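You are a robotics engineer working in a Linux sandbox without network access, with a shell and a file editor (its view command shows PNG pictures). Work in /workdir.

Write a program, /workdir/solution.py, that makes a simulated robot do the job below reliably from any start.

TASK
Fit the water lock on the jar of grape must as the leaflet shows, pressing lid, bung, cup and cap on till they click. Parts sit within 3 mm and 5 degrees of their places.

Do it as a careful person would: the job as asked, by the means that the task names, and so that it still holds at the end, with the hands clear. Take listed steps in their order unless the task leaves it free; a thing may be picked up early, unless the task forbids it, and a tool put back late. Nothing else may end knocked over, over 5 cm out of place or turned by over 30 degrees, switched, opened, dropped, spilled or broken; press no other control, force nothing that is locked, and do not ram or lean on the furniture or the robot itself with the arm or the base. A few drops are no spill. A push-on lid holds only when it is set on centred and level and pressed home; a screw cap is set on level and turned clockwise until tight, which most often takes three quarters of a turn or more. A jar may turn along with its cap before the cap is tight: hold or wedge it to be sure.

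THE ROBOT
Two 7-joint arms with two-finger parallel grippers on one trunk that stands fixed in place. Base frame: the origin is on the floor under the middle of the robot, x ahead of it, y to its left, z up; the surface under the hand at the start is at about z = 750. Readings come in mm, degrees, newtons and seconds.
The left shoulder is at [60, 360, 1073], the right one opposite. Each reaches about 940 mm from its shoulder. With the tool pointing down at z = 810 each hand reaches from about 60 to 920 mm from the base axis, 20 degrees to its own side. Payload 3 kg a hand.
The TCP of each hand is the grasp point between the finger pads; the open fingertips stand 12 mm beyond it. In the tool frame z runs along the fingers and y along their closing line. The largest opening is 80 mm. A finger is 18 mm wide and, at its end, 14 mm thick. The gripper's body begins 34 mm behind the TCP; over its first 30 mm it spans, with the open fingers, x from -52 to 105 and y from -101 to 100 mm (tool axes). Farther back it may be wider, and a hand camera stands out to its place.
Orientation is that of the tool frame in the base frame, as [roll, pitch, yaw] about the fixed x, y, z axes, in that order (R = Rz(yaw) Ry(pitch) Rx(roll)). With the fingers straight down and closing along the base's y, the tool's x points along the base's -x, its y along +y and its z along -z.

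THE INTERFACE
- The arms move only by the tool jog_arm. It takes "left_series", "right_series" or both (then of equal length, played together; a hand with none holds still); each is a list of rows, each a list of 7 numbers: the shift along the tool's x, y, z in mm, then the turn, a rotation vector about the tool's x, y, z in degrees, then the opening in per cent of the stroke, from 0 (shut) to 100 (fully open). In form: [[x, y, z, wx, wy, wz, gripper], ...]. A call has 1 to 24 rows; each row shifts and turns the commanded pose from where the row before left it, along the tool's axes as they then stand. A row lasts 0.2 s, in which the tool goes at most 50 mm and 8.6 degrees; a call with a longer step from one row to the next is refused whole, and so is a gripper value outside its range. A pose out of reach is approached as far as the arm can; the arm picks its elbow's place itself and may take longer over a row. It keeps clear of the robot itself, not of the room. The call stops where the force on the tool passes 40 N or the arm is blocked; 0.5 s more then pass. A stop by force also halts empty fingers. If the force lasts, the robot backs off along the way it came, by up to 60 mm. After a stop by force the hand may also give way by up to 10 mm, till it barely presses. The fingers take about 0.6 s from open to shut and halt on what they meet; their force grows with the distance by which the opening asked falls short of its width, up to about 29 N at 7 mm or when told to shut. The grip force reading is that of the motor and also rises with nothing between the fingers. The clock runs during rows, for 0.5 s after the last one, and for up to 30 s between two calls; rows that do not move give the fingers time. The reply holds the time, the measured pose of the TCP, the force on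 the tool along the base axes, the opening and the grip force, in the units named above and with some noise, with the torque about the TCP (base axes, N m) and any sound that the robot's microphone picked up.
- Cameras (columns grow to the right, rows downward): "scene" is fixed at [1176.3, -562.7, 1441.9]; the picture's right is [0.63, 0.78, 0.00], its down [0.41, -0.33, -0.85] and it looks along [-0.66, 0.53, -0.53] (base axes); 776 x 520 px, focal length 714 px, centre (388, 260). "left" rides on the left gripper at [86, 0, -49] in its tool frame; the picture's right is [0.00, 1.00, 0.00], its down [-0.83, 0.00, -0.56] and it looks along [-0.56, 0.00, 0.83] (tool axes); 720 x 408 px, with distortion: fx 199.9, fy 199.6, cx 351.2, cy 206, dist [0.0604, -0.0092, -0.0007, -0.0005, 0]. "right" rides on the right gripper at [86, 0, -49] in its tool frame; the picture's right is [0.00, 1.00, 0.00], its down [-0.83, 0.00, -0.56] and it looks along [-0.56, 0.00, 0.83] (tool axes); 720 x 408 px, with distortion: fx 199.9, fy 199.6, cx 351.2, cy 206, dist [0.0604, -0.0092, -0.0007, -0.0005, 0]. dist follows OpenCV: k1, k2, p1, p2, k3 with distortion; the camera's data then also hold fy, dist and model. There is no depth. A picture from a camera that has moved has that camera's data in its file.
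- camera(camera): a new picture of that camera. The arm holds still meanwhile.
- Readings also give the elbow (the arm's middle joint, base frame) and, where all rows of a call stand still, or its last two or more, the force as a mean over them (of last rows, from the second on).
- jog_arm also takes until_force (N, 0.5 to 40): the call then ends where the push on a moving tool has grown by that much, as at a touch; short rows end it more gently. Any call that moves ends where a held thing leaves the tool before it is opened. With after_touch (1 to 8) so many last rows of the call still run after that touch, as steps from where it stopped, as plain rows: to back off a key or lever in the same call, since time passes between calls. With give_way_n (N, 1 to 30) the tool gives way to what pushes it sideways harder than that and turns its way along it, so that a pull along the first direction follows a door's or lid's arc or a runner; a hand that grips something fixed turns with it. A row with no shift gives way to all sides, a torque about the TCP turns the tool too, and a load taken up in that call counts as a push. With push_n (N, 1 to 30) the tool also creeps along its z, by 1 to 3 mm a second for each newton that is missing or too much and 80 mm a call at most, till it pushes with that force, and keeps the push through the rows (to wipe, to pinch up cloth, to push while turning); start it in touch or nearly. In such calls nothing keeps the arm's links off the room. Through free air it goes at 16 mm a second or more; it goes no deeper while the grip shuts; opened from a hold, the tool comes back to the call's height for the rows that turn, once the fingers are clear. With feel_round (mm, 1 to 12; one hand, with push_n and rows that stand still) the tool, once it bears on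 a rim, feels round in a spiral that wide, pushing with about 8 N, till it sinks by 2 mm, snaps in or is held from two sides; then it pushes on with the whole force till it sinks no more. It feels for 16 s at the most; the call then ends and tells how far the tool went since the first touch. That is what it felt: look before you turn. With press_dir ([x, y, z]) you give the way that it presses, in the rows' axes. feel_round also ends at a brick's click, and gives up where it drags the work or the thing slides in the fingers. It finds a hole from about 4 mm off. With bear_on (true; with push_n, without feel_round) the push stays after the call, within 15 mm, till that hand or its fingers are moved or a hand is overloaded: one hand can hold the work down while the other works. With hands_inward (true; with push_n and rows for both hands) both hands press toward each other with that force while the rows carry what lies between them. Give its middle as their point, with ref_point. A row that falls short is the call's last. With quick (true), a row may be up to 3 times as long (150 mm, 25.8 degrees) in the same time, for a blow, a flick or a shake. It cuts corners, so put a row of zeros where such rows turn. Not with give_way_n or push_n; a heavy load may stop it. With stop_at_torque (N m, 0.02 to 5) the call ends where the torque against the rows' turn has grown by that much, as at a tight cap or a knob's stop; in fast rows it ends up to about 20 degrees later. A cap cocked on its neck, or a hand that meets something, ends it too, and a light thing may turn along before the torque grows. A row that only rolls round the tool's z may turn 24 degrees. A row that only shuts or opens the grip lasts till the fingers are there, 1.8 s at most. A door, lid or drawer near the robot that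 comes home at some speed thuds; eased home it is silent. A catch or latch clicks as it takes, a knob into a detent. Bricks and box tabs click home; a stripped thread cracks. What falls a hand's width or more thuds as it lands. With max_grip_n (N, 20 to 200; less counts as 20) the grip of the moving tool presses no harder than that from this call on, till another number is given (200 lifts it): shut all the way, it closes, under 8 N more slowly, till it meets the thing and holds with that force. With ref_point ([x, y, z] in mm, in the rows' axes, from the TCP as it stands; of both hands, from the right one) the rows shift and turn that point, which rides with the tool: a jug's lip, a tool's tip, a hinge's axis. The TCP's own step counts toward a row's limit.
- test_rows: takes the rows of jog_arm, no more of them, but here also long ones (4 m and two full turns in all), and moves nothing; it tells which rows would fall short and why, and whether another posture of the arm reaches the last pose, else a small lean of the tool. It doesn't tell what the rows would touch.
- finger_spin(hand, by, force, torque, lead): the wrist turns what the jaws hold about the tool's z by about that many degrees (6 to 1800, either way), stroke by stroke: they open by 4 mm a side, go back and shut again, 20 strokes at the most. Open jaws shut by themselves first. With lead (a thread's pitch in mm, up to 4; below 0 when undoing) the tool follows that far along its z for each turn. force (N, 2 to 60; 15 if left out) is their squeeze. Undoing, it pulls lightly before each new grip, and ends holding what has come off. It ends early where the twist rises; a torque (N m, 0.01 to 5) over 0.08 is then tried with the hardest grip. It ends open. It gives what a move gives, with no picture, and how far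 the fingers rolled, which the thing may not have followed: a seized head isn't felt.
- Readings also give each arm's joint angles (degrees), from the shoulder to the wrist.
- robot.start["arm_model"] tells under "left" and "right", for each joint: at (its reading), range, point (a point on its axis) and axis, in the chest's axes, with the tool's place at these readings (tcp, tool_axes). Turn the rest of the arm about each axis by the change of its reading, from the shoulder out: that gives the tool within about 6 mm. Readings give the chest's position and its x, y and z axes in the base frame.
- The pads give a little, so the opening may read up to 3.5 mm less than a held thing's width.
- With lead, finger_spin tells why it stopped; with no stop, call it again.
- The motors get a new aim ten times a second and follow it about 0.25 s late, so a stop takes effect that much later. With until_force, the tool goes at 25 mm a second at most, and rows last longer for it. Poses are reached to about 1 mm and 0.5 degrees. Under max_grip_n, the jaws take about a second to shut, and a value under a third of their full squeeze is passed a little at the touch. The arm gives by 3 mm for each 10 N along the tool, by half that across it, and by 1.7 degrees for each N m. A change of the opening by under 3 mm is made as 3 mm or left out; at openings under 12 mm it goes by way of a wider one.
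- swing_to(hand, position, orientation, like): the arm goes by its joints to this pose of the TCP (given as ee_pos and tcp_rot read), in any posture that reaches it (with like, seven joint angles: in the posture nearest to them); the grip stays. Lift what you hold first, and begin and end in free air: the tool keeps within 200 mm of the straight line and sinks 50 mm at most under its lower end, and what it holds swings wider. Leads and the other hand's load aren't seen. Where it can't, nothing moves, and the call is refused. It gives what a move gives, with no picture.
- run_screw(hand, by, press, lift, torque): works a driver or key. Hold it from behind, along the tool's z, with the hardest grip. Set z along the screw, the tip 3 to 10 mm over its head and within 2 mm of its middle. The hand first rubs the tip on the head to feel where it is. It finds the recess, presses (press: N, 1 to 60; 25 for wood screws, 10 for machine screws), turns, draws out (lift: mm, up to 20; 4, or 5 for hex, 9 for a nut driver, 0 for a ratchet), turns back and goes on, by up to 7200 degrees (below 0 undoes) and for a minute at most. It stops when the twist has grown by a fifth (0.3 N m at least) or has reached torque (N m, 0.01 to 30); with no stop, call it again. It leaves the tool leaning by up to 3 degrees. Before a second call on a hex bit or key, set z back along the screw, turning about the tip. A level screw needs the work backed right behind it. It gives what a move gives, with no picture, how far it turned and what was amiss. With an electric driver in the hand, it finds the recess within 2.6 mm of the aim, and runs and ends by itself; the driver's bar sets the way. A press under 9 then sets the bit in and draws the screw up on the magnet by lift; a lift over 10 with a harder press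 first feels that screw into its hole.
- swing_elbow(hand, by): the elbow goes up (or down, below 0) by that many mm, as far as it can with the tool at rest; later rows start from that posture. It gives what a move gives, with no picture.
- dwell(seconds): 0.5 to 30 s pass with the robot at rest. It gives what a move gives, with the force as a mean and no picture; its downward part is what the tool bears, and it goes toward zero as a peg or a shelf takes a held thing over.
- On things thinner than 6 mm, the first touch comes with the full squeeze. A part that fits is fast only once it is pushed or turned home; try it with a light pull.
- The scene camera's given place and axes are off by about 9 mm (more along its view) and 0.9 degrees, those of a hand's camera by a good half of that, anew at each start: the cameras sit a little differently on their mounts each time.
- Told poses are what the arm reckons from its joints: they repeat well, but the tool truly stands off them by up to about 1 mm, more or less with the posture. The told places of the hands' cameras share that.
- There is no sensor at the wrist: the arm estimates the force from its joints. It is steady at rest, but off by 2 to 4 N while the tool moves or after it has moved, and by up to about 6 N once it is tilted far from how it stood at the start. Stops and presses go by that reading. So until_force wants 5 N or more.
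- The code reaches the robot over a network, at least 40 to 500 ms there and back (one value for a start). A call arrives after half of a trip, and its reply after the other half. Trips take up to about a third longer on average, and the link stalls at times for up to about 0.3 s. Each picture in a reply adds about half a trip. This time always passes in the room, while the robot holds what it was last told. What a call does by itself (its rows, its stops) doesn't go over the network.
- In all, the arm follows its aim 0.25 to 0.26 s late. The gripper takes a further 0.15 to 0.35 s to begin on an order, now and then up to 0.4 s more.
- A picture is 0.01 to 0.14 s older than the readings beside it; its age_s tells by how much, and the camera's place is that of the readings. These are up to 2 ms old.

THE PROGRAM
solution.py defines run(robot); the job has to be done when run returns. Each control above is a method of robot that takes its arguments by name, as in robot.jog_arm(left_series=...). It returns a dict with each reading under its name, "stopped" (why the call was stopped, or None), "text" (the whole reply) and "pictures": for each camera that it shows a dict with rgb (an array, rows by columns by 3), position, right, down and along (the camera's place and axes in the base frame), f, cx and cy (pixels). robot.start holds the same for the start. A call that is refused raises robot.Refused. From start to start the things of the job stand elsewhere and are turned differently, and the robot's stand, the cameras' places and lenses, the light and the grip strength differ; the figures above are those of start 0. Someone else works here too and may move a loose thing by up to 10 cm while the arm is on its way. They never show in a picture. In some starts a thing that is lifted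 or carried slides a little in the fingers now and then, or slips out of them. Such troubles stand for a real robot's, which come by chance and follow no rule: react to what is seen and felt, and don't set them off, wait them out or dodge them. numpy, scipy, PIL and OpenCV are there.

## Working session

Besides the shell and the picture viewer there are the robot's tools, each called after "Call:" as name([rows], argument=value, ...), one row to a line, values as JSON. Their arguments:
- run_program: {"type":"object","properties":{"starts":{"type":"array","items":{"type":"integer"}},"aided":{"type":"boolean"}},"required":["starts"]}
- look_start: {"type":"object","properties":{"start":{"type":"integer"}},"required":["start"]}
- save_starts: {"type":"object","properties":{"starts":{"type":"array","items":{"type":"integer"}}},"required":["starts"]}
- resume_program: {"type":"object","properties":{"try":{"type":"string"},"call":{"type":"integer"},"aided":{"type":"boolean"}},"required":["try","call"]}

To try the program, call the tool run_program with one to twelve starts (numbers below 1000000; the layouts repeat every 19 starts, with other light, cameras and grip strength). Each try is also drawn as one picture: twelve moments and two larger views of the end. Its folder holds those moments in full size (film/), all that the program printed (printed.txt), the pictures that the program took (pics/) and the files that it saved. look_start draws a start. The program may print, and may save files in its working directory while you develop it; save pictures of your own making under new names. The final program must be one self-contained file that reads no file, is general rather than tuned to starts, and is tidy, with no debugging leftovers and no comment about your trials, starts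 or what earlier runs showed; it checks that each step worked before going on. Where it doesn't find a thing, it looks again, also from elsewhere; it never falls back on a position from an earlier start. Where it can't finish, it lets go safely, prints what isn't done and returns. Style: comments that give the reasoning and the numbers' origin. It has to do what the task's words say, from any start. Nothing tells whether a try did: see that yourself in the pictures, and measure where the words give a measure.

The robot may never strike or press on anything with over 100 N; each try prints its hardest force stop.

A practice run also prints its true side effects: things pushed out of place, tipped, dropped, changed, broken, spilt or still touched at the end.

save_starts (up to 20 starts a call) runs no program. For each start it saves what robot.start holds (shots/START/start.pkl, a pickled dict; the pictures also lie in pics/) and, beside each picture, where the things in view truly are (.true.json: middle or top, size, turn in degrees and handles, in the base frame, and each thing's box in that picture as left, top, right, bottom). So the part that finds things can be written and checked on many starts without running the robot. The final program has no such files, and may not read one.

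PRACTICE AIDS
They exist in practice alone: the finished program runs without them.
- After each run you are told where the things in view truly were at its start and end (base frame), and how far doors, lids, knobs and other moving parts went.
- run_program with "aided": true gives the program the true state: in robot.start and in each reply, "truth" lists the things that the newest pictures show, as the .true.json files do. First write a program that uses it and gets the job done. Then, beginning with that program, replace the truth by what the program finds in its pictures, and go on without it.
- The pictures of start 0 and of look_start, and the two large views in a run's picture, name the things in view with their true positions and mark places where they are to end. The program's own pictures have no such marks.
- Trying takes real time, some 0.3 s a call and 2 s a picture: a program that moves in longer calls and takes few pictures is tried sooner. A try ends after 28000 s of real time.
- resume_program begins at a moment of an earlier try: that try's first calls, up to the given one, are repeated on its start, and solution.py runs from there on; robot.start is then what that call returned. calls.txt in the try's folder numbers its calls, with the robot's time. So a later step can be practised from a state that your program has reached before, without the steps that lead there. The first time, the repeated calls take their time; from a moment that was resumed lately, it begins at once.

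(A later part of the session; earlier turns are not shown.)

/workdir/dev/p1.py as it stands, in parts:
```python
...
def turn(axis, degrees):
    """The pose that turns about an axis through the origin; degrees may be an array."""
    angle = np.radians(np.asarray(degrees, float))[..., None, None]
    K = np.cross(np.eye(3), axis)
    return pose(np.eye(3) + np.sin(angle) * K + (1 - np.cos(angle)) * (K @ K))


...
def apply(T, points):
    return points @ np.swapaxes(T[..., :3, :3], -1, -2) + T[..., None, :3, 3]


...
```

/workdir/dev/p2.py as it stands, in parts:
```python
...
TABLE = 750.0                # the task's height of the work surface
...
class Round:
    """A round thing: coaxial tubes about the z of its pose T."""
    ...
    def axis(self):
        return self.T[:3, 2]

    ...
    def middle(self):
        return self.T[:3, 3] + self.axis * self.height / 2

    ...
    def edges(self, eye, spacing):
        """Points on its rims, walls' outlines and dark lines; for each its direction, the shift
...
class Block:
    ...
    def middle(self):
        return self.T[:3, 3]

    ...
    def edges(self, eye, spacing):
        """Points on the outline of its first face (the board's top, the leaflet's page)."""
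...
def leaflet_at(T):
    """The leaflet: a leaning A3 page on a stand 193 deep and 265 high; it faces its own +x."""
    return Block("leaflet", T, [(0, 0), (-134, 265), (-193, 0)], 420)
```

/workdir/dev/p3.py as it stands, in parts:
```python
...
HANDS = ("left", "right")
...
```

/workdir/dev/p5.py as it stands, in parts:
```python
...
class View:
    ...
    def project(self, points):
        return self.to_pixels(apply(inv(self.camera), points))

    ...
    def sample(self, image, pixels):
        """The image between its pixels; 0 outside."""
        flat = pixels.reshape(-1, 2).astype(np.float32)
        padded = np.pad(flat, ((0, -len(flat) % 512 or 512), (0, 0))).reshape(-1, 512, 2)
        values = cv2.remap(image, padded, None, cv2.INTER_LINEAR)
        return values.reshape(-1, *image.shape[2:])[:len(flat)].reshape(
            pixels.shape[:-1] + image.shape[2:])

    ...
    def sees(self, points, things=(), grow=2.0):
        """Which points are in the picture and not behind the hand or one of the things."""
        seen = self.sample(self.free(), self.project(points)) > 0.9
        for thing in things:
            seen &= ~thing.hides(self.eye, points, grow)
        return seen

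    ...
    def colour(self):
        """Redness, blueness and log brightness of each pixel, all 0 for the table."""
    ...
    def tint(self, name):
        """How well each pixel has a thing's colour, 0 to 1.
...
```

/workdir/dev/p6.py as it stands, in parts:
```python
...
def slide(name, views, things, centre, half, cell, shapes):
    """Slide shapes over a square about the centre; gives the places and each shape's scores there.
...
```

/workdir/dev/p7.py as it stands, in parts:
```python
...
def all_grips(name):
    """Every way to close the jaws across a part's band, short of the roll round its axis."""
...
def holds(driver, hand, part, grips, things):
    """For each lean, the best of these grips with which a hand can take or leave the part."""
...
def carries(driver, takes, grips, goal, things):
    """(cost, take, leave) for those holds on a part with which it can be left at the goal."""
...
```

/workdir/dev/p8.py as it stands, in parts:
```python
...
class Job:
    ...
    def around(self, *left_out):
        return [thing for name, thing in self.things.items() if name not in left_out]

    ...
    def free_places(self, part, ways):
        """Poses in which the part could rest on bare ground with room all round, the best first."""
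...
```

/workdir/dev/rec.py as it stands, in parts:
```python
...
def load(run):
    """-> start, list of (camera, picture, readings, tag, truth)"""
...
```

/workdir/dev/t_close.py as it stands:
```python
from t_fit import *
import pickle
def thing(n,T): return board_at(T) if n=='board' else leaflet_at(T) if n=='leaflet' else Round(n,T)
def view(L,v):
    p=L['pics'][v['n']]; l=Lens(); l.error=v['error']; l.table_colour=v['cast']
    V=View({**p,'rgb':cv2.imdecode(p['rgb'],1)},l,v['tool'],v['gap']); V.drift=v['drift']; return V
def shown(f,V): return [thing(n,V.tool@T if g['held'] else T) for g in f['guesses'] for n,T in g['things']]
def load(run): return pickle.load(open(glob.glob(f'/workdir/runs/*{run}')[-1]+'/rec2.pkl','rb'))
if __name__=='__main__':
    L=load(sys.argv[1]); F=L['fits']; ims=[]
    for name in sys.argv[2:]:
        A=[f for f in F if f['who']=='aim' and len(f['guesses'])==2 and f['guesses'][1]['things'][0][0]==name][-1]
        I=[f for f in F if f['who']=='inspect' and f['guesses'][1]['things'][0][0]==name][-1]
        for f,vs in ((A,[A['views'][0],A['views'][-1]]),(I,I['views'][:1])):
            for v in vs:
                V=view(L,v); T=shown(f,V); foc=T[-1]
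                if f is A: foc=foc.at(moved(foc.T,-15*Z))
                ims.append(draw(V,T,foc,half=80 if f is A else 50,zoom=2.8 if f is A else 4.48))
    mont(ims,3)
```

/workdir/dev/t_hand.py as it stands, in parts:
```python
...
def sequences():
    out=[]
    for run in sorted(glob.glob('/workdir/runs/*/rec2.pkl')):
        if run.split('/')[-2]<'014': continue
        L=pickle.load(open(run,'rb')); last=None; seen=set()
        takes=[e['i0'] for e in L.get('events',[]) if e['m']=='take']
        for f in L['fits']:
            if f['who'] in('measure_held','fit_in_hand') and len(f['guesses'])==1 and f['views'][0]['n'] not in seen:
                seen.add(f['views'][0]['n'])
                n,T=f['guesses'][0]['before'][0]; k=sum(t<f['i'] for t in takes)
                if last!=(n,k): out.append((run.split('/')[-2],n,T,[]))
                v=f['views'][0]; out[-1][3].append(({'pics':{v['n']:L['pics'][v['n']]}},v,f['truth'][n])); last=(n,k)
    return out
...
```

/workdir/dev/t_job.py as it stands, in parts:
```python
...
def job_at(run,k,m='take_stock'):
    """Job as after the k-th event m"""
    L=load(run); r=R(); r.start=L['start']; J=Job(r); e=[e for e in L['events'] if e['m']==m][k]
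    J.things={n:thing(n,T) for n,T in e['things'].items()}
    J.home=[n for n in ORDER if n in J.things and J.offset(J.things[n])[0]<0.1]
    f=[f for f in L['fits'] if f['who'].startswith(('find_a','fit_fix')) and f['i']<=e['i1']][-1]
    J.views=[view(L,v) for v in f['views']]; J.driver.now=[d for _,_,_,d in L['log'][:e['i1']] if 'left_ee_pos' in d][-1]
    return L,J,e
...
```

View /workdir/runs/017_start92/film.png

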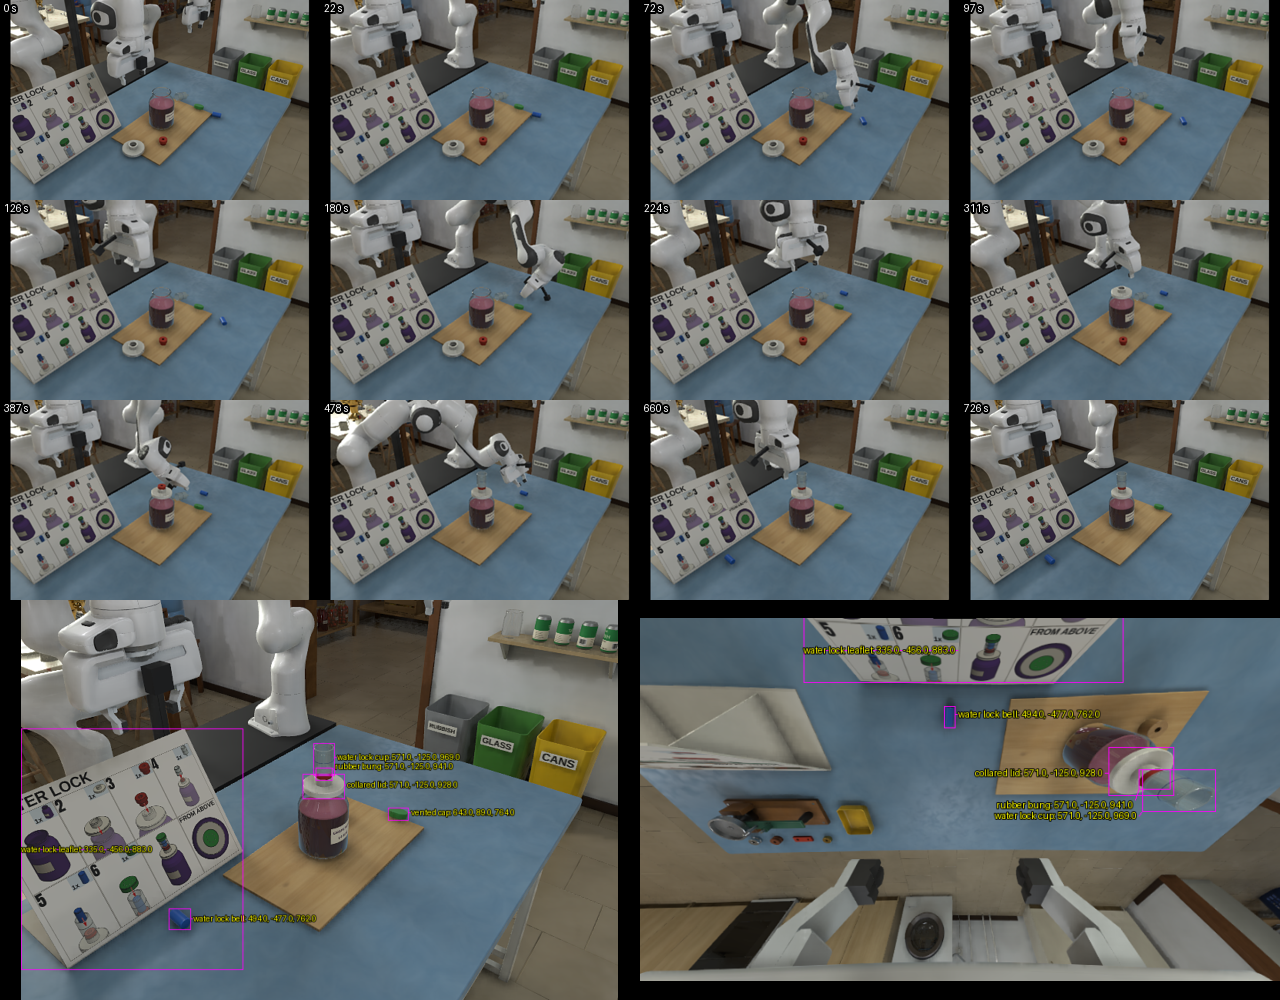

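```bash
cd /workdir/dev; cat > t_top.py <<'E'
from t_job import *
L=load('016_start74'); n=len([e for e in L['events'] if e['m']=='take_stock'])
L,J,e=job_at('016_start74',1); name=J.next; part=J.things[name]
print(J.home,part.middle.round(1),part.axis.round(2),e['truth'][name])
grips=all_grips(name); takes=[h for hand in HANDS for h in holds(J.driver,hand,part,grips,J.around(name))]
print('takes',[(round(h.cost,1),h.hand[0],int(h.lean)) for h in takes])
for lean in (90,100,110,115):
    ways=[Round(name,turn(Z,y)@turn(Y,lean)) for y in (180,135,225,90,270,0)]
    for place in itertools.islice(J.free_places(part,ways),6):
        mv=carries(J.driver,takes,grips,place,J.around(name))
        print(lean,place.middle.round(),place.axis.round(1),[(round(m[0],1),m[1].hand,int(m[1].lean)) for m in mv[:2]])
E
python t_top.py; python - <<'E'
import sys; sys.path.insert(0,'/workdir/dev')
from t_job import *
L,J,e=job_at('017_start92',-1); name=J.next; part=J.things[name]
print(J.home,part.middle.round(1),part.axis.round(2),e['truth'][name], J.things['leaflet'].T.round(2))
grips=all_grips(name)
for left in ((),('leaflet',)):
    takes=[h for hand in HANDS for h in holds(J.driver,hand,part,grips,J.around(name,*left))]
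    print('takes',[(round(h.cost,1),h.hand[0],int(h.lean)) for h in takes])
E
grep -n "until_force\|swing_to" ../runs/017_start92/calls.txt | sed -n '/^3[4-9]/p' | cut -c1-200 | head -30
```

```text
['lid'] [499.8 103.2 763. ] [-0. -0. -1.] {'name': 'rubber bung', 'centre': [500.0, 103.0, 763.0], 'size': [34.0, 34.0, 26.0], 'yaw': -159.0, 'tilt': 180, 'foot_top_z': [750.0, 776.0]}
takes [(np.float64(3.6), 'l', 130), (np.float64(1.6), 'l', 140), (np.float64(3.5), 'r', 130), (np.float64(1.5), 'r', 140)]
90 [581. 150. 775.] [-1.  0.  0.] []
90 [581. 150. 775.] [-0.7  0.7  0. ] []
90 [581. 150. 775.] [-0.7 -0.7  0. ] []
90 [581. 150. 775.] [0. 1. 0.] []
90 [581. 150. 775.] [-0. -1.  0.] []
90 [581. 150. 775.] [1. 0. 0.] []
100 [581. 150. 777.] [-1.   0.  -0.2] [(np.float64(5.5), 'left', 130)]
100 [581. 150. 777.] [-0.7  0.7 -0.2] [(np.float64(5.6), 'left', 130), (np.float64(5.9), 'right', 130)]
100 [581. 150. 777.] [-0.7 -0.7 -0.2] [(np.float64(3.9), 'left', 130)]
100 [581. 150. 777.] [ 0.   1.  -0.2] [(np.float64(5.4), 'right', 130), (np.float64(6.0), 'left', 130)]
100 [581. 150. 777.] [-0.  -1.  -0.2] [(np.float64(3.9), 'left', 130)]
100 [581. 150. 777.] [ 1.   0.  -0.2] [(np.float64(3.7), 'right', 130), (np.float64(4.4), 'left', 130)]
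110 [581. 150. 778.] [-0.9  0.  -0.3] [(np.float64(2.7), 'left', 140), (np.float64(3.7), 'left', 130)]
110 [581. 150. 778.] [-0.7  0.7 -0.3] [(np.float64(2.8), 'left', 140), (np.float64(3.1), 'right', 140)]
110 [581. 150. 778.] [-0.7 -0.7 -0.3] [(np.float64(1.7), 'left', 140), (np.float64(3.7), 'left', 130)]
110 [581. 150. 778.] [ 0.   0.9 -0.3] [(np.float64(2.6), 'right', 140), (np.float64(3.2), 'left', 140)]
110 [581. 150. 778.] [-0.  -0.9 -0.3] [(np.float64(1.7), 'left', 140), (np.float64(3.7), 'left', 130)]
110 [581. 150. 778.] [ 0.9  0.  -0.3] [(np.float64(1.6), 'right', 140), (np.float64(2.2), 'left', 140)]
115 [581. 150. 779.] [-0.9  0.  -0.4] [(np.float64(1.7), 'left', 140), (np.float64(3.1), 'right', 140)]
115 [581. 150. 779.] [-0.6  0.6 -0.4] [(np.float64(1.6), 'right', 140), (np.float64(1.7), 'left', 140)]
115 [581. 150. 779.] [-0.6 -0.6 -0.4] [(np.float64(1.7), 'left', 140), (np.float64(3.7), 'left', 130)]
115 [581. 150. 779.] [ 0.   0.9 -0.4] [(np.float64(1.6), 'right', 140), (np.float64(2.0), 'left', 140)]
115 [581. 150. 779.] [-0.  -0.9 -0.4] [(np.float64(1.7), 'left', 140), (np.float64(2.9), 'right', 140)]
115 [581. 150. 779.] [ 0.9  0.  -0.4] [(np.float64(1.5), 'right', 140), (np.float64(1.8), 'left', 140)]
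['lid', 'bung', 'cup'] [ 493.7 -476.9  761.2] [-0.99  0.11  0.  ] {'name': 'water lock bell', 'centre': [494.0, -477.0, 762.0], 'size': [23.0, 23.0, 40.0], 'yaw': -96.0, 'tilt': 90, 'foot_top_z': [746.0, 777.0]} [[   1.      0.     -0.    190.31]
 [  -0.      1.     -0.   -150.06]
 [   0.      0.      1.    750.02]
 [   0.      0.      0.      1.  ]]
takes []
takes [(np.float64(1.9), 'r', -140), (np.float64(0.5), 'r', -130), (np.float64(0.3), 'r', -120), (np.float64(0.3), 'r', -110), (np.float64(0.4), 'r', -100), (np.float64(0.4), 'r', -90), (np.float64(1.2), 'r', -80), (np.float64(3.2), 'r', -70), (np.float64(3.7), 'r', 70), (np.float64(3.3), 'r', 80), (np.float64(0.4), 'r', 90), (np.float64(0.4), 'r', 100), (np.float64(0.4), 'r', 110)]
35:35 66.8 s swing_to
36:36 69.6 s swing_to
352:352 527.9 s swing_to
353:353 530.7 s swing_to
354:354 533.3 s swing_to
355:355 535.8 s swing_to
359:359 541.2 s swing_to
363:363 546.3 s swing_to
367:367 551.6 s swing_to
368:368 553.8 s swing_to
369:369 556.4 s swing_to
373:373 562.6 s swing_to
377:377 567.6 s swing_to
381:381 576.7 s swing_to
382:382 579.9 s swing_to
383:383 582.5 s swing_to
384:384 585.0 s swing_to
388:388 591.3 s swing_to
392:392 596.3 s swing_to
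396:396 600.9 s swing_to
397:397 603.2 s swing_to
398:398 605.8 s swing_to
```

```bash
cd /workdir/dev; cat > t_leaf.py <<'E'
from t_close import *
import sys
def surveys(run):
    L=pickle.load(open(run+'/rec2.pkl','rb'))
    for e in L['events']:
        if e['m']=='take_stock' and 'leaflet' in e['things'] or e['m']=='take_stock' and 'board' in e['things']:
            F=[f for f in L['fits'] if f['who'].startswith(('find_a','fit_fix')) and e['i0']<=f['i']<=e['i1']]
            if F: yield L,e,F[0]
if __name__=='__main__':
  for run in sorted(glob.glob('/workdir/runs/01[3-9]*')):
    if not glob.glob(run+'/rec2.pkl'): continue
    out=[]
    for L,e,f in surveys(run):
        t=e['truth'].get('leaflet'); T=e['things'].get('leaflet')
        if T is None or t is None: out.append('none'); continue
        mid=apply(T,np.array([[-96.,0,0]]))[0]
        ag=[g['guesses'][0]['agreement'] for g in L['fits'] if g['guesses'][0]['things'][0][0]=='leaflet' and e['i0']<=g['i']<=e['i1']]
        out.append(f"{np.linalg.norm(mid[:2]-t['centre'][:2]):.0f}({len(f['views'])}v,{ag[0] if ag else -1:.2f})")
    print(run[-11:],int(run.split('start')[-1])%19,*out)
E
python t_leaf.py; python - <<'E'
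import json,glob
for n in range(19):
    T={}
    for f in glob.glob(f'/workdir/shots/{n}/pics/*.true.json'):
        d=json.load(open(f)); d=d if isinstance(d,list) else d.get('things',d)
        for t in d: T[t['name']]=t
    l=T.get('water lock leaflet'); j=T.get('jar of grape must')
    print(n,j and j['centre'][:2],l and (l['centre'],l['yaw']), l and j and [a-b for a,b in zip(l['centre'][:2],j['centre'][:2])])
E
```

```text
0 [570.0, 25.0] ([327.0, -226.0, 883.0], 95.0) [-243.0, -251.0]
1 [670.0, -75.0] ([441.0, -378.0, 883.0], 91.0) [-229.0, -303.0]
2 [670.0, -25.0] ([428.0, -282.0, 883.0], 91.0) [-242.0, -257.0]
3 [570.0, -125.0] ([334.0, -359.0, 883.0], 92.0) [-236.0, -234.0]
4 [620.0, -125.0] ([365.0, -387.0, 883.0], 87.0) [-255.0, -262.0]
5 [570.0, -75.0] ([323.0, -364.0, 883.0], 86.0) [-247.0, -289.0]
6 [570.0, -25.0] ([338.0, -359.0, 883.0], 92.0) [-232.0, -334.0]
7 [680.0, -25.0] None None
8 [570.0, -75.0] ([319.0, -369.0, 883.0], 92.0) [-251.0, -294.0]
9 [680.0, -25.0] None None
10 [570.0, -75.0] ([306.0, -342.0, 883.0], 90.0) [-264.0, -267.0]
11 [780.0, -25.0] None None
12 [570.0, -25.0] ([328.0, -274.0, 883.0], 87.0) [-242.0, -249.0]
13 [680.0, -25.0] None None
14 [570.0, -25.0] ([324.0, -361.0, 883.0], 91.0) [-246.0, -336.0]
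15 [620.0, -25.0] ([382.0, -298.0, 883.0], 94.0) [-238.0, -273.0]
16 [570.0, -125.0] ([335.0, -456.0, 883.0], 89.0) [-235.0, -331.0]
17 [680.0, -25.0] None None
18 [680.0, -25.0] None NoneTraceback (most recent call last):
  File "/workdir/dev/t_leaf.py", line 13, in <module>
    for L,e,f in surveys(run):
                 ~~~~~~~^^^^^
  File "/workdir/dev/t_leaf.py", line 5, in surveys
    for e in L['events']:
             ~^^^^^^^^^^
KeyError: 'events'
```

```bash
cd /workdir/dev; sed -i "s/for e in L\['events'\]:/for e in L.get('events',[]):/" t_leaf.py; python t_leaf.py
```

```text
013_start38 0
014_start57 0 7(6v,0.58)
014_start58 1 3(6v,0.74)
014_start59 2 2(6v,0.73) 194(3v,0.36) 2(6v,0.80)
014_start60 3 1(6v,0.70)
014_start61 4 2(6v,0.68) 3(6v,0.71) 3(6v,0.71) 2(6v,0.70) 3(6v,0.73) 3(6v,0.69) 3(6v,0.69) 3(6v,0.70) 3(6v,0.68) 3(6v,0.70) 3(6v,0.66)
014_start62 5 3(6v,0.64) 1(6v,0.69) 1(18v,0.88) 1(18v,0.88) 0(18v,0.88) 1(18v,0.88) 0(18v,0.88) 1(18v,0.88) 0(18v,0.88) 1(18v,0.88) 1(18v,0.88)
015_start63 6 3(6v,0.79) 3(6v,0.74)
015_start64 7 0(6v,0.76) 0(6v,0.75) 0(6v,0.75) 0(6v,0.74) 0(6v,0.73) 0(6v,0.74) 0(6v,0.73)
015_start65 8 2(6v,0.79)
015_start66 9 9(6v,0.56)
015_start67 10 4(6v,0.77) 4(3v,0.82) 4(3v,0.75) 4(6v,0.81) 5(6v,0.79) 4(3v,0.73) 5(6v,0.80) 4(3v,0.73) 4(3v,0.76) 5(6v,0.79) 4(3v,0.78) 4(3v,0.70) 5(6v,0.79)
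015_start68 11 1(6v,0.68) 0(6v,0.79)
015_start80 4 3(6v,0.60) 3(6v,0.65)
015_start81 5 2(6v,0.68) 2(6v,0.67)
016_start69 12 1(6v,0.65) 1(6v,0.67)
016_start70 13 3(6v,0.76) 2(3v,0.72) 3(6v,0.85) 3(3v,0.83)
016_start71 14 3(6v,0.68)
016_start72 15 2(6v,0.75)
016_start73 16 398(6v,0.52) 4(6v,0.75) 392(3v,0.68) 358(3v,0.37) 358(3v,0.38) 392(3v,0.68)
016_start74 17 2(6v,0.72) 2(6v,0.84) 2(6v,0.85) 2(6v,0.85) 2(6v,0.83)
016_start75 18 2(6v,0.77) 2(6v,0.75) 2(6v,0.77)
016_start86 10 2(6v,0.69) 2(3v,0.68) 3(3v,0.67) 2(6v,0.66) 2(3v,0.65) 2(3v,0.63) 1(6v,0.68)
017_start76 0 3(6v,0.68) 2(6v,0.69) 2(6v,0.67) 2(3v,-1.00)
017_start77 1 1(6v,0.68)
017_start92 16 1(6v,0.78) 1(6v,0.72) 1(6v,0.72) 388(6v,0.34) 389(6v,0.34) 390(6v,0.35) 389(6v,0.35)
017_start93 17 1(6v,0.75) 1(6v,0.75)
```

```bash
cd /workdir/dev; cat > t_leaf2.py <<'E'
from t_leaf import *
L,e,f=list(surveys(glob.glob('/workdir/runs/*'+sys.argv[1])[0]))[int(sys.argv[2])]
V=[view(L,v) for v in f['views']]
lf=leaflet_at(e['things']['leaflet']); print(lf.T.round(2))
ims=[]
for v in V:
    im=v.rgb.astype(np.uint8).copy(); t=v.tint('leaflet'); 
    pts=lf.edges(v.eye,2)[0]; 
    for p in v.project(pts[v.sees(pts)]): cv2.circle(im,tuple(p.round().astype(int).tolist()),1,(255,0,0),-1)
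    ims+= [im,np.dstack([t*255]*3).astype(np.uint8)]
im=np.vstack([np.hstack(ims[i:i+4]) for i in range(0,12,4)]); im=cv2.resize(im,None,fx=0.6,fy=0.6,interpolation=cv2.INTER_AREA)
cv2.imwrite('v.png',im[...,::-1])
E
python t_leaf2.py 016_start73 0
```

```text
[[ 1.0000e+00  1.0000e-02 -0.0000e+00  1.6983e+02]
 [-1.0000e-02  1.0000e+00  0.0000e+00 -1.5658e+02]
 [ 0.0000e+00 -0.0000e+00  1.0000e+00  7.4989e+02]
 [ 0.0000e+00  0.0000e+00  0.0000e+00  1.0000e+00]]
```

View /workdir/dev/v.png

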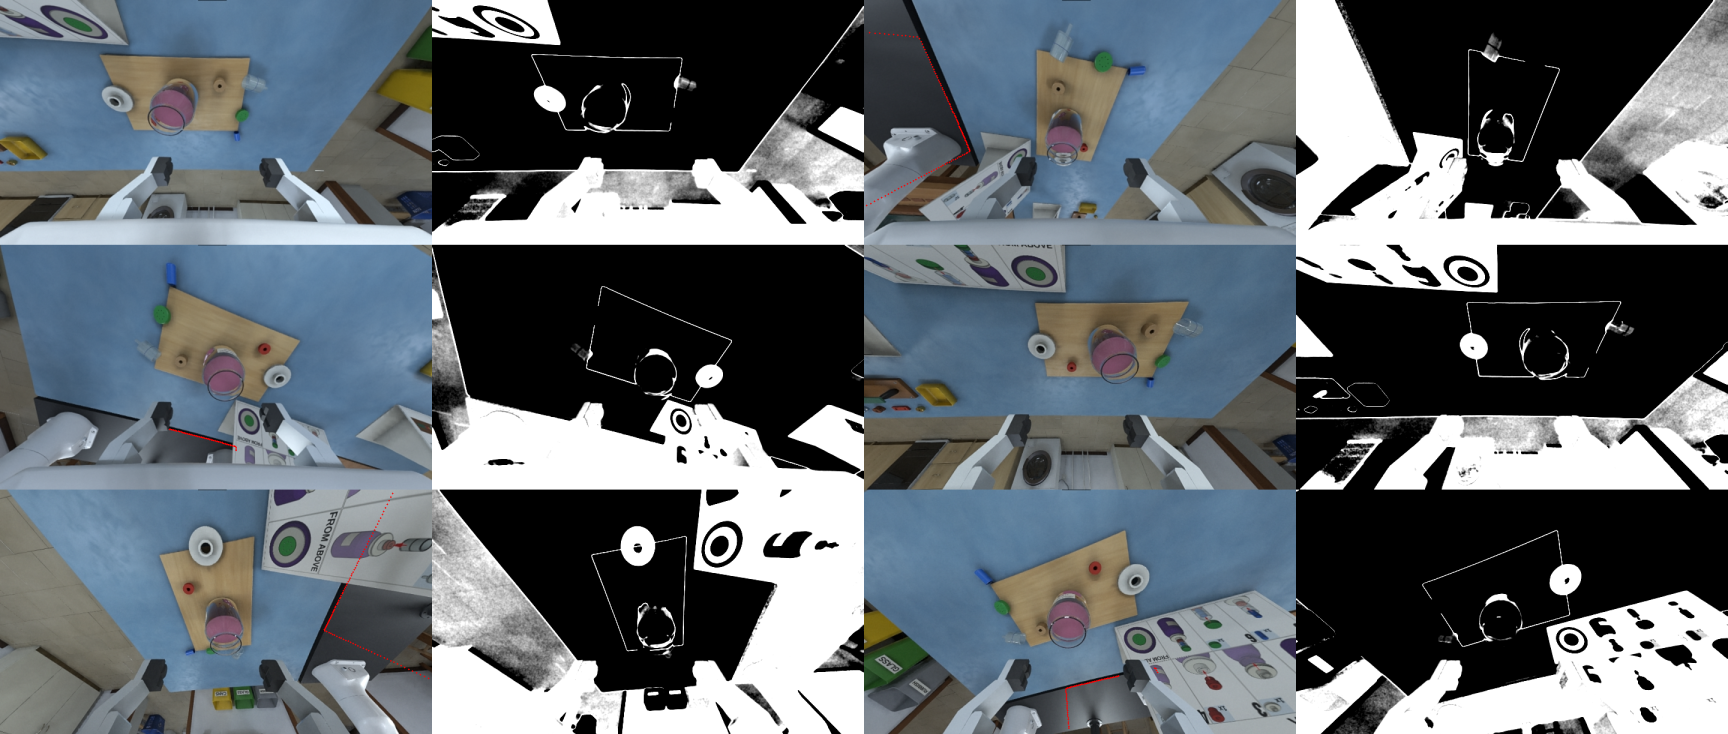

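```bash
cd /workdir/dev; cat > t_leaf3.py <<'E'
from t_leaf import *
for run in sorted(glob.glob('/workdir/runs/01[4-9]*')):
    S=list(surveys(run)); 
    ok=[(L,e,f) for L,e,f in S if len(f['views'])==6 and np.linalg.norm(apply(e['things']['leaflet'],np.array([[-96.,0,0]]))[0][:2]-e['truth']['leaflet']['centre'][:2])<20]
    L,e,f=ok[0]; V=[view(L,v) for v in f['views']]
    P=apply(e['things']['leaflet'],np.array([[-134*u,y,265*u] for u in (0.04,0.25,0.5) for y in np.linspace(-195,195,30)]))
    Q=np.array([[x,y,760] for x in (60,100,140) for y in np.linspace(-200,200,30)])
    r=[]
    for pts in (P,Q):
        b=np.concatenate([v.sample(v.colour()[2],v.project(pts))[v.sees(pts)&(v.sample(v.tint('leaflet'),v.project(pts))>0.5)] for v in V])
        r.append(np.percentile(b,[5,25,50,75,95]).round(2) if len(b) else None)
    print(run[-11:],int(run.split('start')[-1])%19,*r)
E
python t_leaf3.py
```

```text
014_start57 0 [0.02 0.2  0.25 0.33 0.4 ] [-1.19 -1.   -0.72  0.01  0.21]
014_start58 1 [-0.02  0.15  0.21  0.3   0.36] [-0.86 -0.69 -0.16  0.02  0.14]
014_start59 2 [-0.09  0.1   0.17  0.24  0.3 ] [-0.89 -0.62  0.04  0.16  0.34]
014_start60 3 [-0.01  0.17  0.23  0.3   0.36] [-0.98 -0.85 -0.5  -0.1   0.17]
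014_start61 4 [-0.01  0.19  0.24  0.31  0.36] [-0.96 -0.85 -0.55 -0.31  0.16]
014_start62 5 [-0.07  0.14  0.2   0.26  0.32] [-0.88 -0.71 -0.39 -0.04  0.13]
015_start63 6 [0.06 0.2  0.27 0.35 0.39] [-1.06 -0.97 -0.84 -0.66  0.04]
015_start64 7 [-0.2  -0.03  0.06  0.14  0.23] [-0.92 -0.84 -0.8  -0.74 -0.64]
015_start65 8 [-0.1   0.07  0.17  0.22  0.31] [-0.77 -0.44 -0.09  0.23  0.51]
015_start66 9 [-0.84 -0.49 -0.19  0.01  0.15] [-1.48 -1.38 -1.04 -0.94 -0.89]
015_start67 10 [0.02 0.21 0.28 0.36 0.41] [-1.07 -0.95 -0.72 -0.51  0.12]
015_start68 11 [-0.25 -0.04  0.07  0.14  0.22] [-0.89 -0.86 -0.79 -0.74 -0.69]
015_start80 4 [-0.07  0.14  0.2   0.27  0.32] [-0.85 -0.71 -0.27  0.01  0.15]
015_start81 5 [-0.04  0.17  0.22  0.28  0.35] [-0.98 -0.83 -0.62 -0.27  0.12]
016_start69 12 [-0.04  0.17  0.23  0.31  0.39] [-1.13 -0.89 -0.41 -0.02  0.17]
016_start70 13 [-0.11  0.07  0.16  0.24  0.35] [-0.94 -0.8  -0.67 -0.62 -0.47]
016_start71 14 [0.   0.17 0.22 0.3  0.34] [-1.07 -0.81 -0.52 -0.21  0.07]
016_start72 15 [0.03 0.23 0.28 0.36 0.41] [-1.06 -0.89 -0.69 -0.49  0.18]
016_start73 16 [0.01 0.16 0.22 0.29 0.33] [-0.93 -0.79 -0.57 -0.27  0.02]
016_start74 17 [-0.19  0.05  0.16  0.21  0.33] [-0.89 -0.83 -0.76 -0.68 -0.61]
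016_start75 18 [-0.19  0.04  0.1   0.16  0.24] [-0.93 -0.86 -0.76 -0.71 -0.57]
016_start86 10 [-0.07  0.18  0.24  0.32  0.4 ] [-0.96 -0.81 -0.55 -0.17  0.12]
017_start76 0 [-0.07  0.15  0.2   0.27  0.35] [-0.94 -0.77 -0.24  0.09  0.25]
017_start77 1 [-0.08  0.1   0.15  0.24  0.29] [-0.78 -0.6  -0.02  0.09  0.31]
017_start92 16 [-0.05  0.13  0.2   0.27  0.31] [-0.83 -0.72 -0.41 -0.09  0.08]
017_start93 17 [-0.16  0.05  0.13  0.2   0.34] [-0.9  -0.84 -0.78 -0.68 -0.53]
```

```bash
cd /workdir/dev; cat > t_leaf4.py <<'E'
from t_leaf import *
def page(u, y): return [-134 * u, y, TABLE + 265 * u]
across = np.linspace(-195, 195, 9)
inside = np.array([page(u, y) for u in (0.04, 0.25, 0.5) for y in across])
outs=[np.array([[14, y, TABLE] for y in across] + [page(u, y) for u in (0.04, 0.25, 0.5) for y in (-226, 226)]),
      np.array([[14, y, TABLE] for y in across[::2]] + [page(u, y) for u in (0.04, 0.12,0.2,0.3,0.4, 0.5) for y in (-226, 226)])]
turns = turn(Z, np.arange(0, 360, 4))
seen=set()
for run in sorted(glob.glob('/workdir/runs/01[4-9]*'))[::-1]:
    lay=int(run.split('start')[-1])%19
    if lay in seen and lay!=16: continue
    seen.add(lay)
    S=[s for s in surveys(run) if len(s[2]['views'])==6]
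    for L,e,f in S[:1]+(S[-1:] if lay==16 else []):
        V=[view(L,v) for v in f['views']]; jar=Round('jar',e['things']['jar']); t=np.array(e['truth']['leaflet']['centre'][:2]); r=[]
        for o in outs:
            places,sc=slide('leaflet',V,[jar],jar.middle,520,8.0,[(apply(T,inside),apply(T,o)) for T in turns])
            mids=places[None,:,:2]-96*turns[:,None,:2,0]
            near=np.linalg.norm(mids-t,axis=-1)<120
            k=np.unravel_index(np.where(near,-1,sc).argmax(),sc.shape)
            r.append(f"true {sc[near].max():.2f} false {sc[~near].max():.2f} at {mids[k].round()} false(x>260) {sc[~near&(mids[...,0]>260)].max():.2f} |")
        print(run[-11:],lay,*r,flush=True)
E
python t_leaf4.py
```

```text
017_start93 17 true 0.70 false 0.47 at [ 160. -426.] false(x>260) 0.40 | true 0.69 false 0.42 at [1098.  107.] false(x>260) 0.42 |
017_start92 16 true 0.61 false 0.57 at [  90. -157.] false(x>260) 0.37 | true 0.59 false 0.43 at [ 234. -377.] false(x>260) 0.43 |
017_start92 16 true 0.60 false 0.58 at [  99. -157.] false(x>260) 0.39 | true 0.57 false 0.45 at [ 235. -378.] false(x>260) 0.41 |
017_start77 1 true 0.59 false 0.43 at [157.  77.] false(x>260) 0.39 | true 0.57 false 0.42 at [ 320. -384.] false(x>260) 0.42 |
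017_start76 0 true 0.59 false 0.55 at [ 74. 224.] false(x>260) 0.42 | true 0.58 false 0.42 at [ -21. -461.] false(x>260) 0.40 |
016_start86 10 true 0.61 false 0.51 at [ 90. 140.] false(x>260) 0.41 | true 0.60 false 0.44 at [ 189. -227.] false(x>260) 0.39 |
016_start75 18 true 0.68 false 0.47 at [151. 215.] false(x>260) 0.45 | true 0.65 false 0.50 at [963. 424.] false(x>260) 0.50 |
016_start73 16 true 0.54 false 0.54 at [  90. -157.] false(x>260) 0.39 | true 0.51 false 0.44 at [ 298. -330.] false(x>260) 0.44 |
016_start73 16 true 0.55 false 0.54 at [  74. -165.] false(x>260) 0.40 | true 0.53 false 0.43 at [ 298. -330.] false(x>260) 0.43 |
016_start72 15 true 0.61 false 0.52 at [148. 151.] false(x>260) 0.42 | true 0.60 false 0.41 at [ 190. -144.] false(x>260) 0.40 |
016_start71 14 true 0.55 false 0.54 at [ 82. 198.] false(x>260) 0.36 | true 0.52 false 0.40 at [ 194. -283.] false(x>260) 0.35 |
016_start70 13 true 0.66 false 0.48 at [152. 190.] false(x>260) 0.44 | true 0.63 false 0.47 at [948. 407.] false(x>260) 0.47 |
016_start69 12 true 0.61 false 0.53 at [ 82. 191.] false(x>260) 0.40 | true 0.59 false 0.43 at [ 215. -176.] false(x>260) 0.40 |
015_start81 5 true 0.61 false 0.48 at [ 74. 188.] false(x>260) 0.41 | true 0.59 false 0.42 at [153. 329.] false(x>260) 0.41 |
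015_start80 4 true 0.59 false 0.50 at [140. 155.] false(x>260) 0.47 | true 0.58 false 0.42 at [ 258. -284.] false(x>260) 0.39 |
015_start68 11 true 0.70 false 0.43 at [267. -26.] false(x>260) 0.43 | true 0.68 false 0.46 at [1123.  342.] false(x>260) 0.46 |
015_start66 9 true 0.67 false 0.52 at [152. 150.] false(x>260) 0.42 | true 0.65 false 0.52 at [1049.  392.] false(x>260) 0.52 |
015_start65 8 true 0.56 false 0.52 at [ 90. 197.] false(x>260) 0.39 | true 0.52 false 0.42 at [  60. -515.] false(x>260) 0.35 |
015_start64 7 true 0.68 false 0.49 at [160. 143.] false(x>260) 0.46 | true 0.64 false 0.50 at [1045.  132.] false(x>260) 0.50 |
015_start63 6 true 0.52 false 0.48 at [1074.  126.] false(x>260) 0.48 | true 0.48 false 0.42 at [ 208. -297.] false(x>260) 0.39 |
014_start60 3 true 0.59 false 0.46 at [1074.   51.] false(x>260) 0.46 | true 0.58 false 0.41 at [ 301. -504.] false(x>260) 0.41 |
014_start59 2 true 0.66 false 0.44 at [179.  48.] false(x>260) 0.38 | true 0.63 false 0.43 at [ 278. -226.] false(x>260) 0.43 |
```

```bash
cd /workdir/dev; cat > t_leaf4.py <<'E'
from t_leaf import *
import time
def page(u, y): return [-134 * u, y, TABLE + 265 * u]
across = np.linspace(-195, 195, 9)
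inside = np.array([page(u, y) for u in (0.04, 0.25, 0.5) for y in across])
outside=np.array([[14, y, TABLE] for y in across] + [page(u, y) for u in (0.04, 0.25, 0.5) for y in (-226, 226)])
beside=np.array([[x,y,TABLE] for x in (15,0,-15,-30) for y in (-226,226)])
turns = turn(Z, np.arange(0, 360, 4))
seen=set()
for run in sorted(glob.glob('/workdir/runs/01[4-9]*'))[::-1]:
    lay=int(run.split('start')[-1])%19
    if lay in seen and lay!=16: continue
    seen.add(lay)
    S=[s for s in surveys(run) if len(s[2]['views'])==6]
    for L,e,f in S[:1]+(S[-1:] if lay==16 else []):
        V=[view(L,v) for v in f['views']]; jar=Round('jar',e['things']['jar']); t=np.array(e['truth']['leaflet']['centre'][:2]); r=[]
        t0=time.time()
        places,a=slide('leaflet',V,[jar],jar.middle,520,8.0,[(apply(T,inside),apply(T,outside)) for T in turns])
        _,b=slide('table',V,[jar],jar.middle,520,8.0,[(apply(T,beside),apply(T,inside)) for T in turns])
        mids=places[None,:,:2]-96*turns[:,None,:2,0]
        d=np.linalg.norm(mids-t,axis=-1); near=d<60
        for sc in (a+b/2,a+b):
            k=np.unravel_index(np.where(near,-1,sc).argmax(),sc.shape)
            r.append(f"true {sc[near].max():.2f} ({d.flat[np.where(near,sc,-1).argmax()]:.0f}) false {sc[~near].max():.2f} at {mids[k].round()} |")
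        print(run[-11:],lay,*r,round(time.time()-t0,1),flush=True)
E
python t_leaf4.py
```

```text
017_start93 17 true 1.02 (7) false 0.80 at [936. 264.] | true 1.34 (7) false 1.12 at [976. 133.] | 0.6
017_start92 16 true 0.94 (12) false 0.72 at [ 307. -372.] | true 1.27 (12) false 1.09 at [ 265. -383.] | 0.5
017_start92 16 true 0.92 (12) false 0.74 at [ 340. -394.] | true 1.24 (12) false 1.08 at [ 307. -372.] | 0.4
017_start77 1 true 0.87 (8) false 0.75 at [ 446. -304.] | true 1.15 (27) false 1.07 at [ 408. -296.] | 0.5
017_start76 0 true 0.87 (6) false 0.74 at [ 334. -162.] | true 1.18 (5) false 1.06 at [ 334. -162.] | 0.5
016_start86 10 true 0.94 (11) false 0.73 at [ 306. -404.] | true 1.26 (11) false 1.09 at [ 245. -248.] | 0.5
016_start75 18 true 0.98 (5) false 0.80 at [919. 319.] | true 1.28 (5) false 1.14 at [968. 178.] | 0.4
016_start73 16 true 0.87 (6) false 0.73 at [ 288. -414.] | true 1.20 (6) false 1.12 at [ 288. -414.] | 0.4
016_start73 16 true 0.88 (12) false 0.72 at [ 288. -414.] | true 1.21 (12) false 1.11 at [ 288. -414.] | 0.4
016_start72 15 true 0.94 (10) false 0.76 at [ 382. -229.] | true 1.27 (10) false 1.10 at [ 319. -198.] | 0.5
016_start71 14 true 0.86 (2) false 0.75 at [ 274. -321.] | true 1.18 (2) false 1.15 at [ 274. -321.] | 0.4
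016_start70 13 true 0.95 (9) false 0.77 at [948. 168.] | true 1.28 (9) false 1.17 at [948. 168.] | 0.4
016_start69 12 true 0.93 (17) false 0.76 at [ 330. -201.] | true 1.25 (17) false 1.07 at [ 298. -192.] | 0.4
015_start81 5 true 0.90 (1) false 0.71 at [ 284. -252.] | true 1.20 (1) false 1.07 at [ 284. -252.] | 0.4
015_start80 4 true 0.92 (14) false 0.75 at [ 364. -325.] | true 1.24 (14) false 1.10 at [ 308. -284.] | 0.4
015_start68 11 true 1.03 (9) false 0.80 at [1027.  288.] | true 1.37 (9) false 1.12 at [1018.  156.] | 0.4
015_start66 9 true 0.95 (15) false 0.73 at [928. 214.] | true 1.23 (15) false 0.97 at [928. 214.] | 0.4
015_start65 8 true 0.86 (15) false 0.74 at [ 324. -303.] | true 1.18 (15) false 1.06 at [ 324. -303.] | 0.4
015_start64 7 true 0.96 (10) false 0.75 at [912. 183.] | true 1.24 (10) false 1.13 at [960. 190.] | 0.4
015_start63 6 true 0.83 (15) false 0.73 at [ 299. -313.] | true 1.15 (15) false 1.11 at [ 299. -313.] | 0.4
014_start60 3 true 0.90 (12) false 0.78 at [ 338. -429.] | true 1.21 (12) false 1.09 at [ 284. -230.] | 0.4
014_start59 2 true 0.98 (9) false 0.74 at [ 430. -214.] | true 1.30 (9) false 1.07 at [ 393. -206.] | 0.4
```

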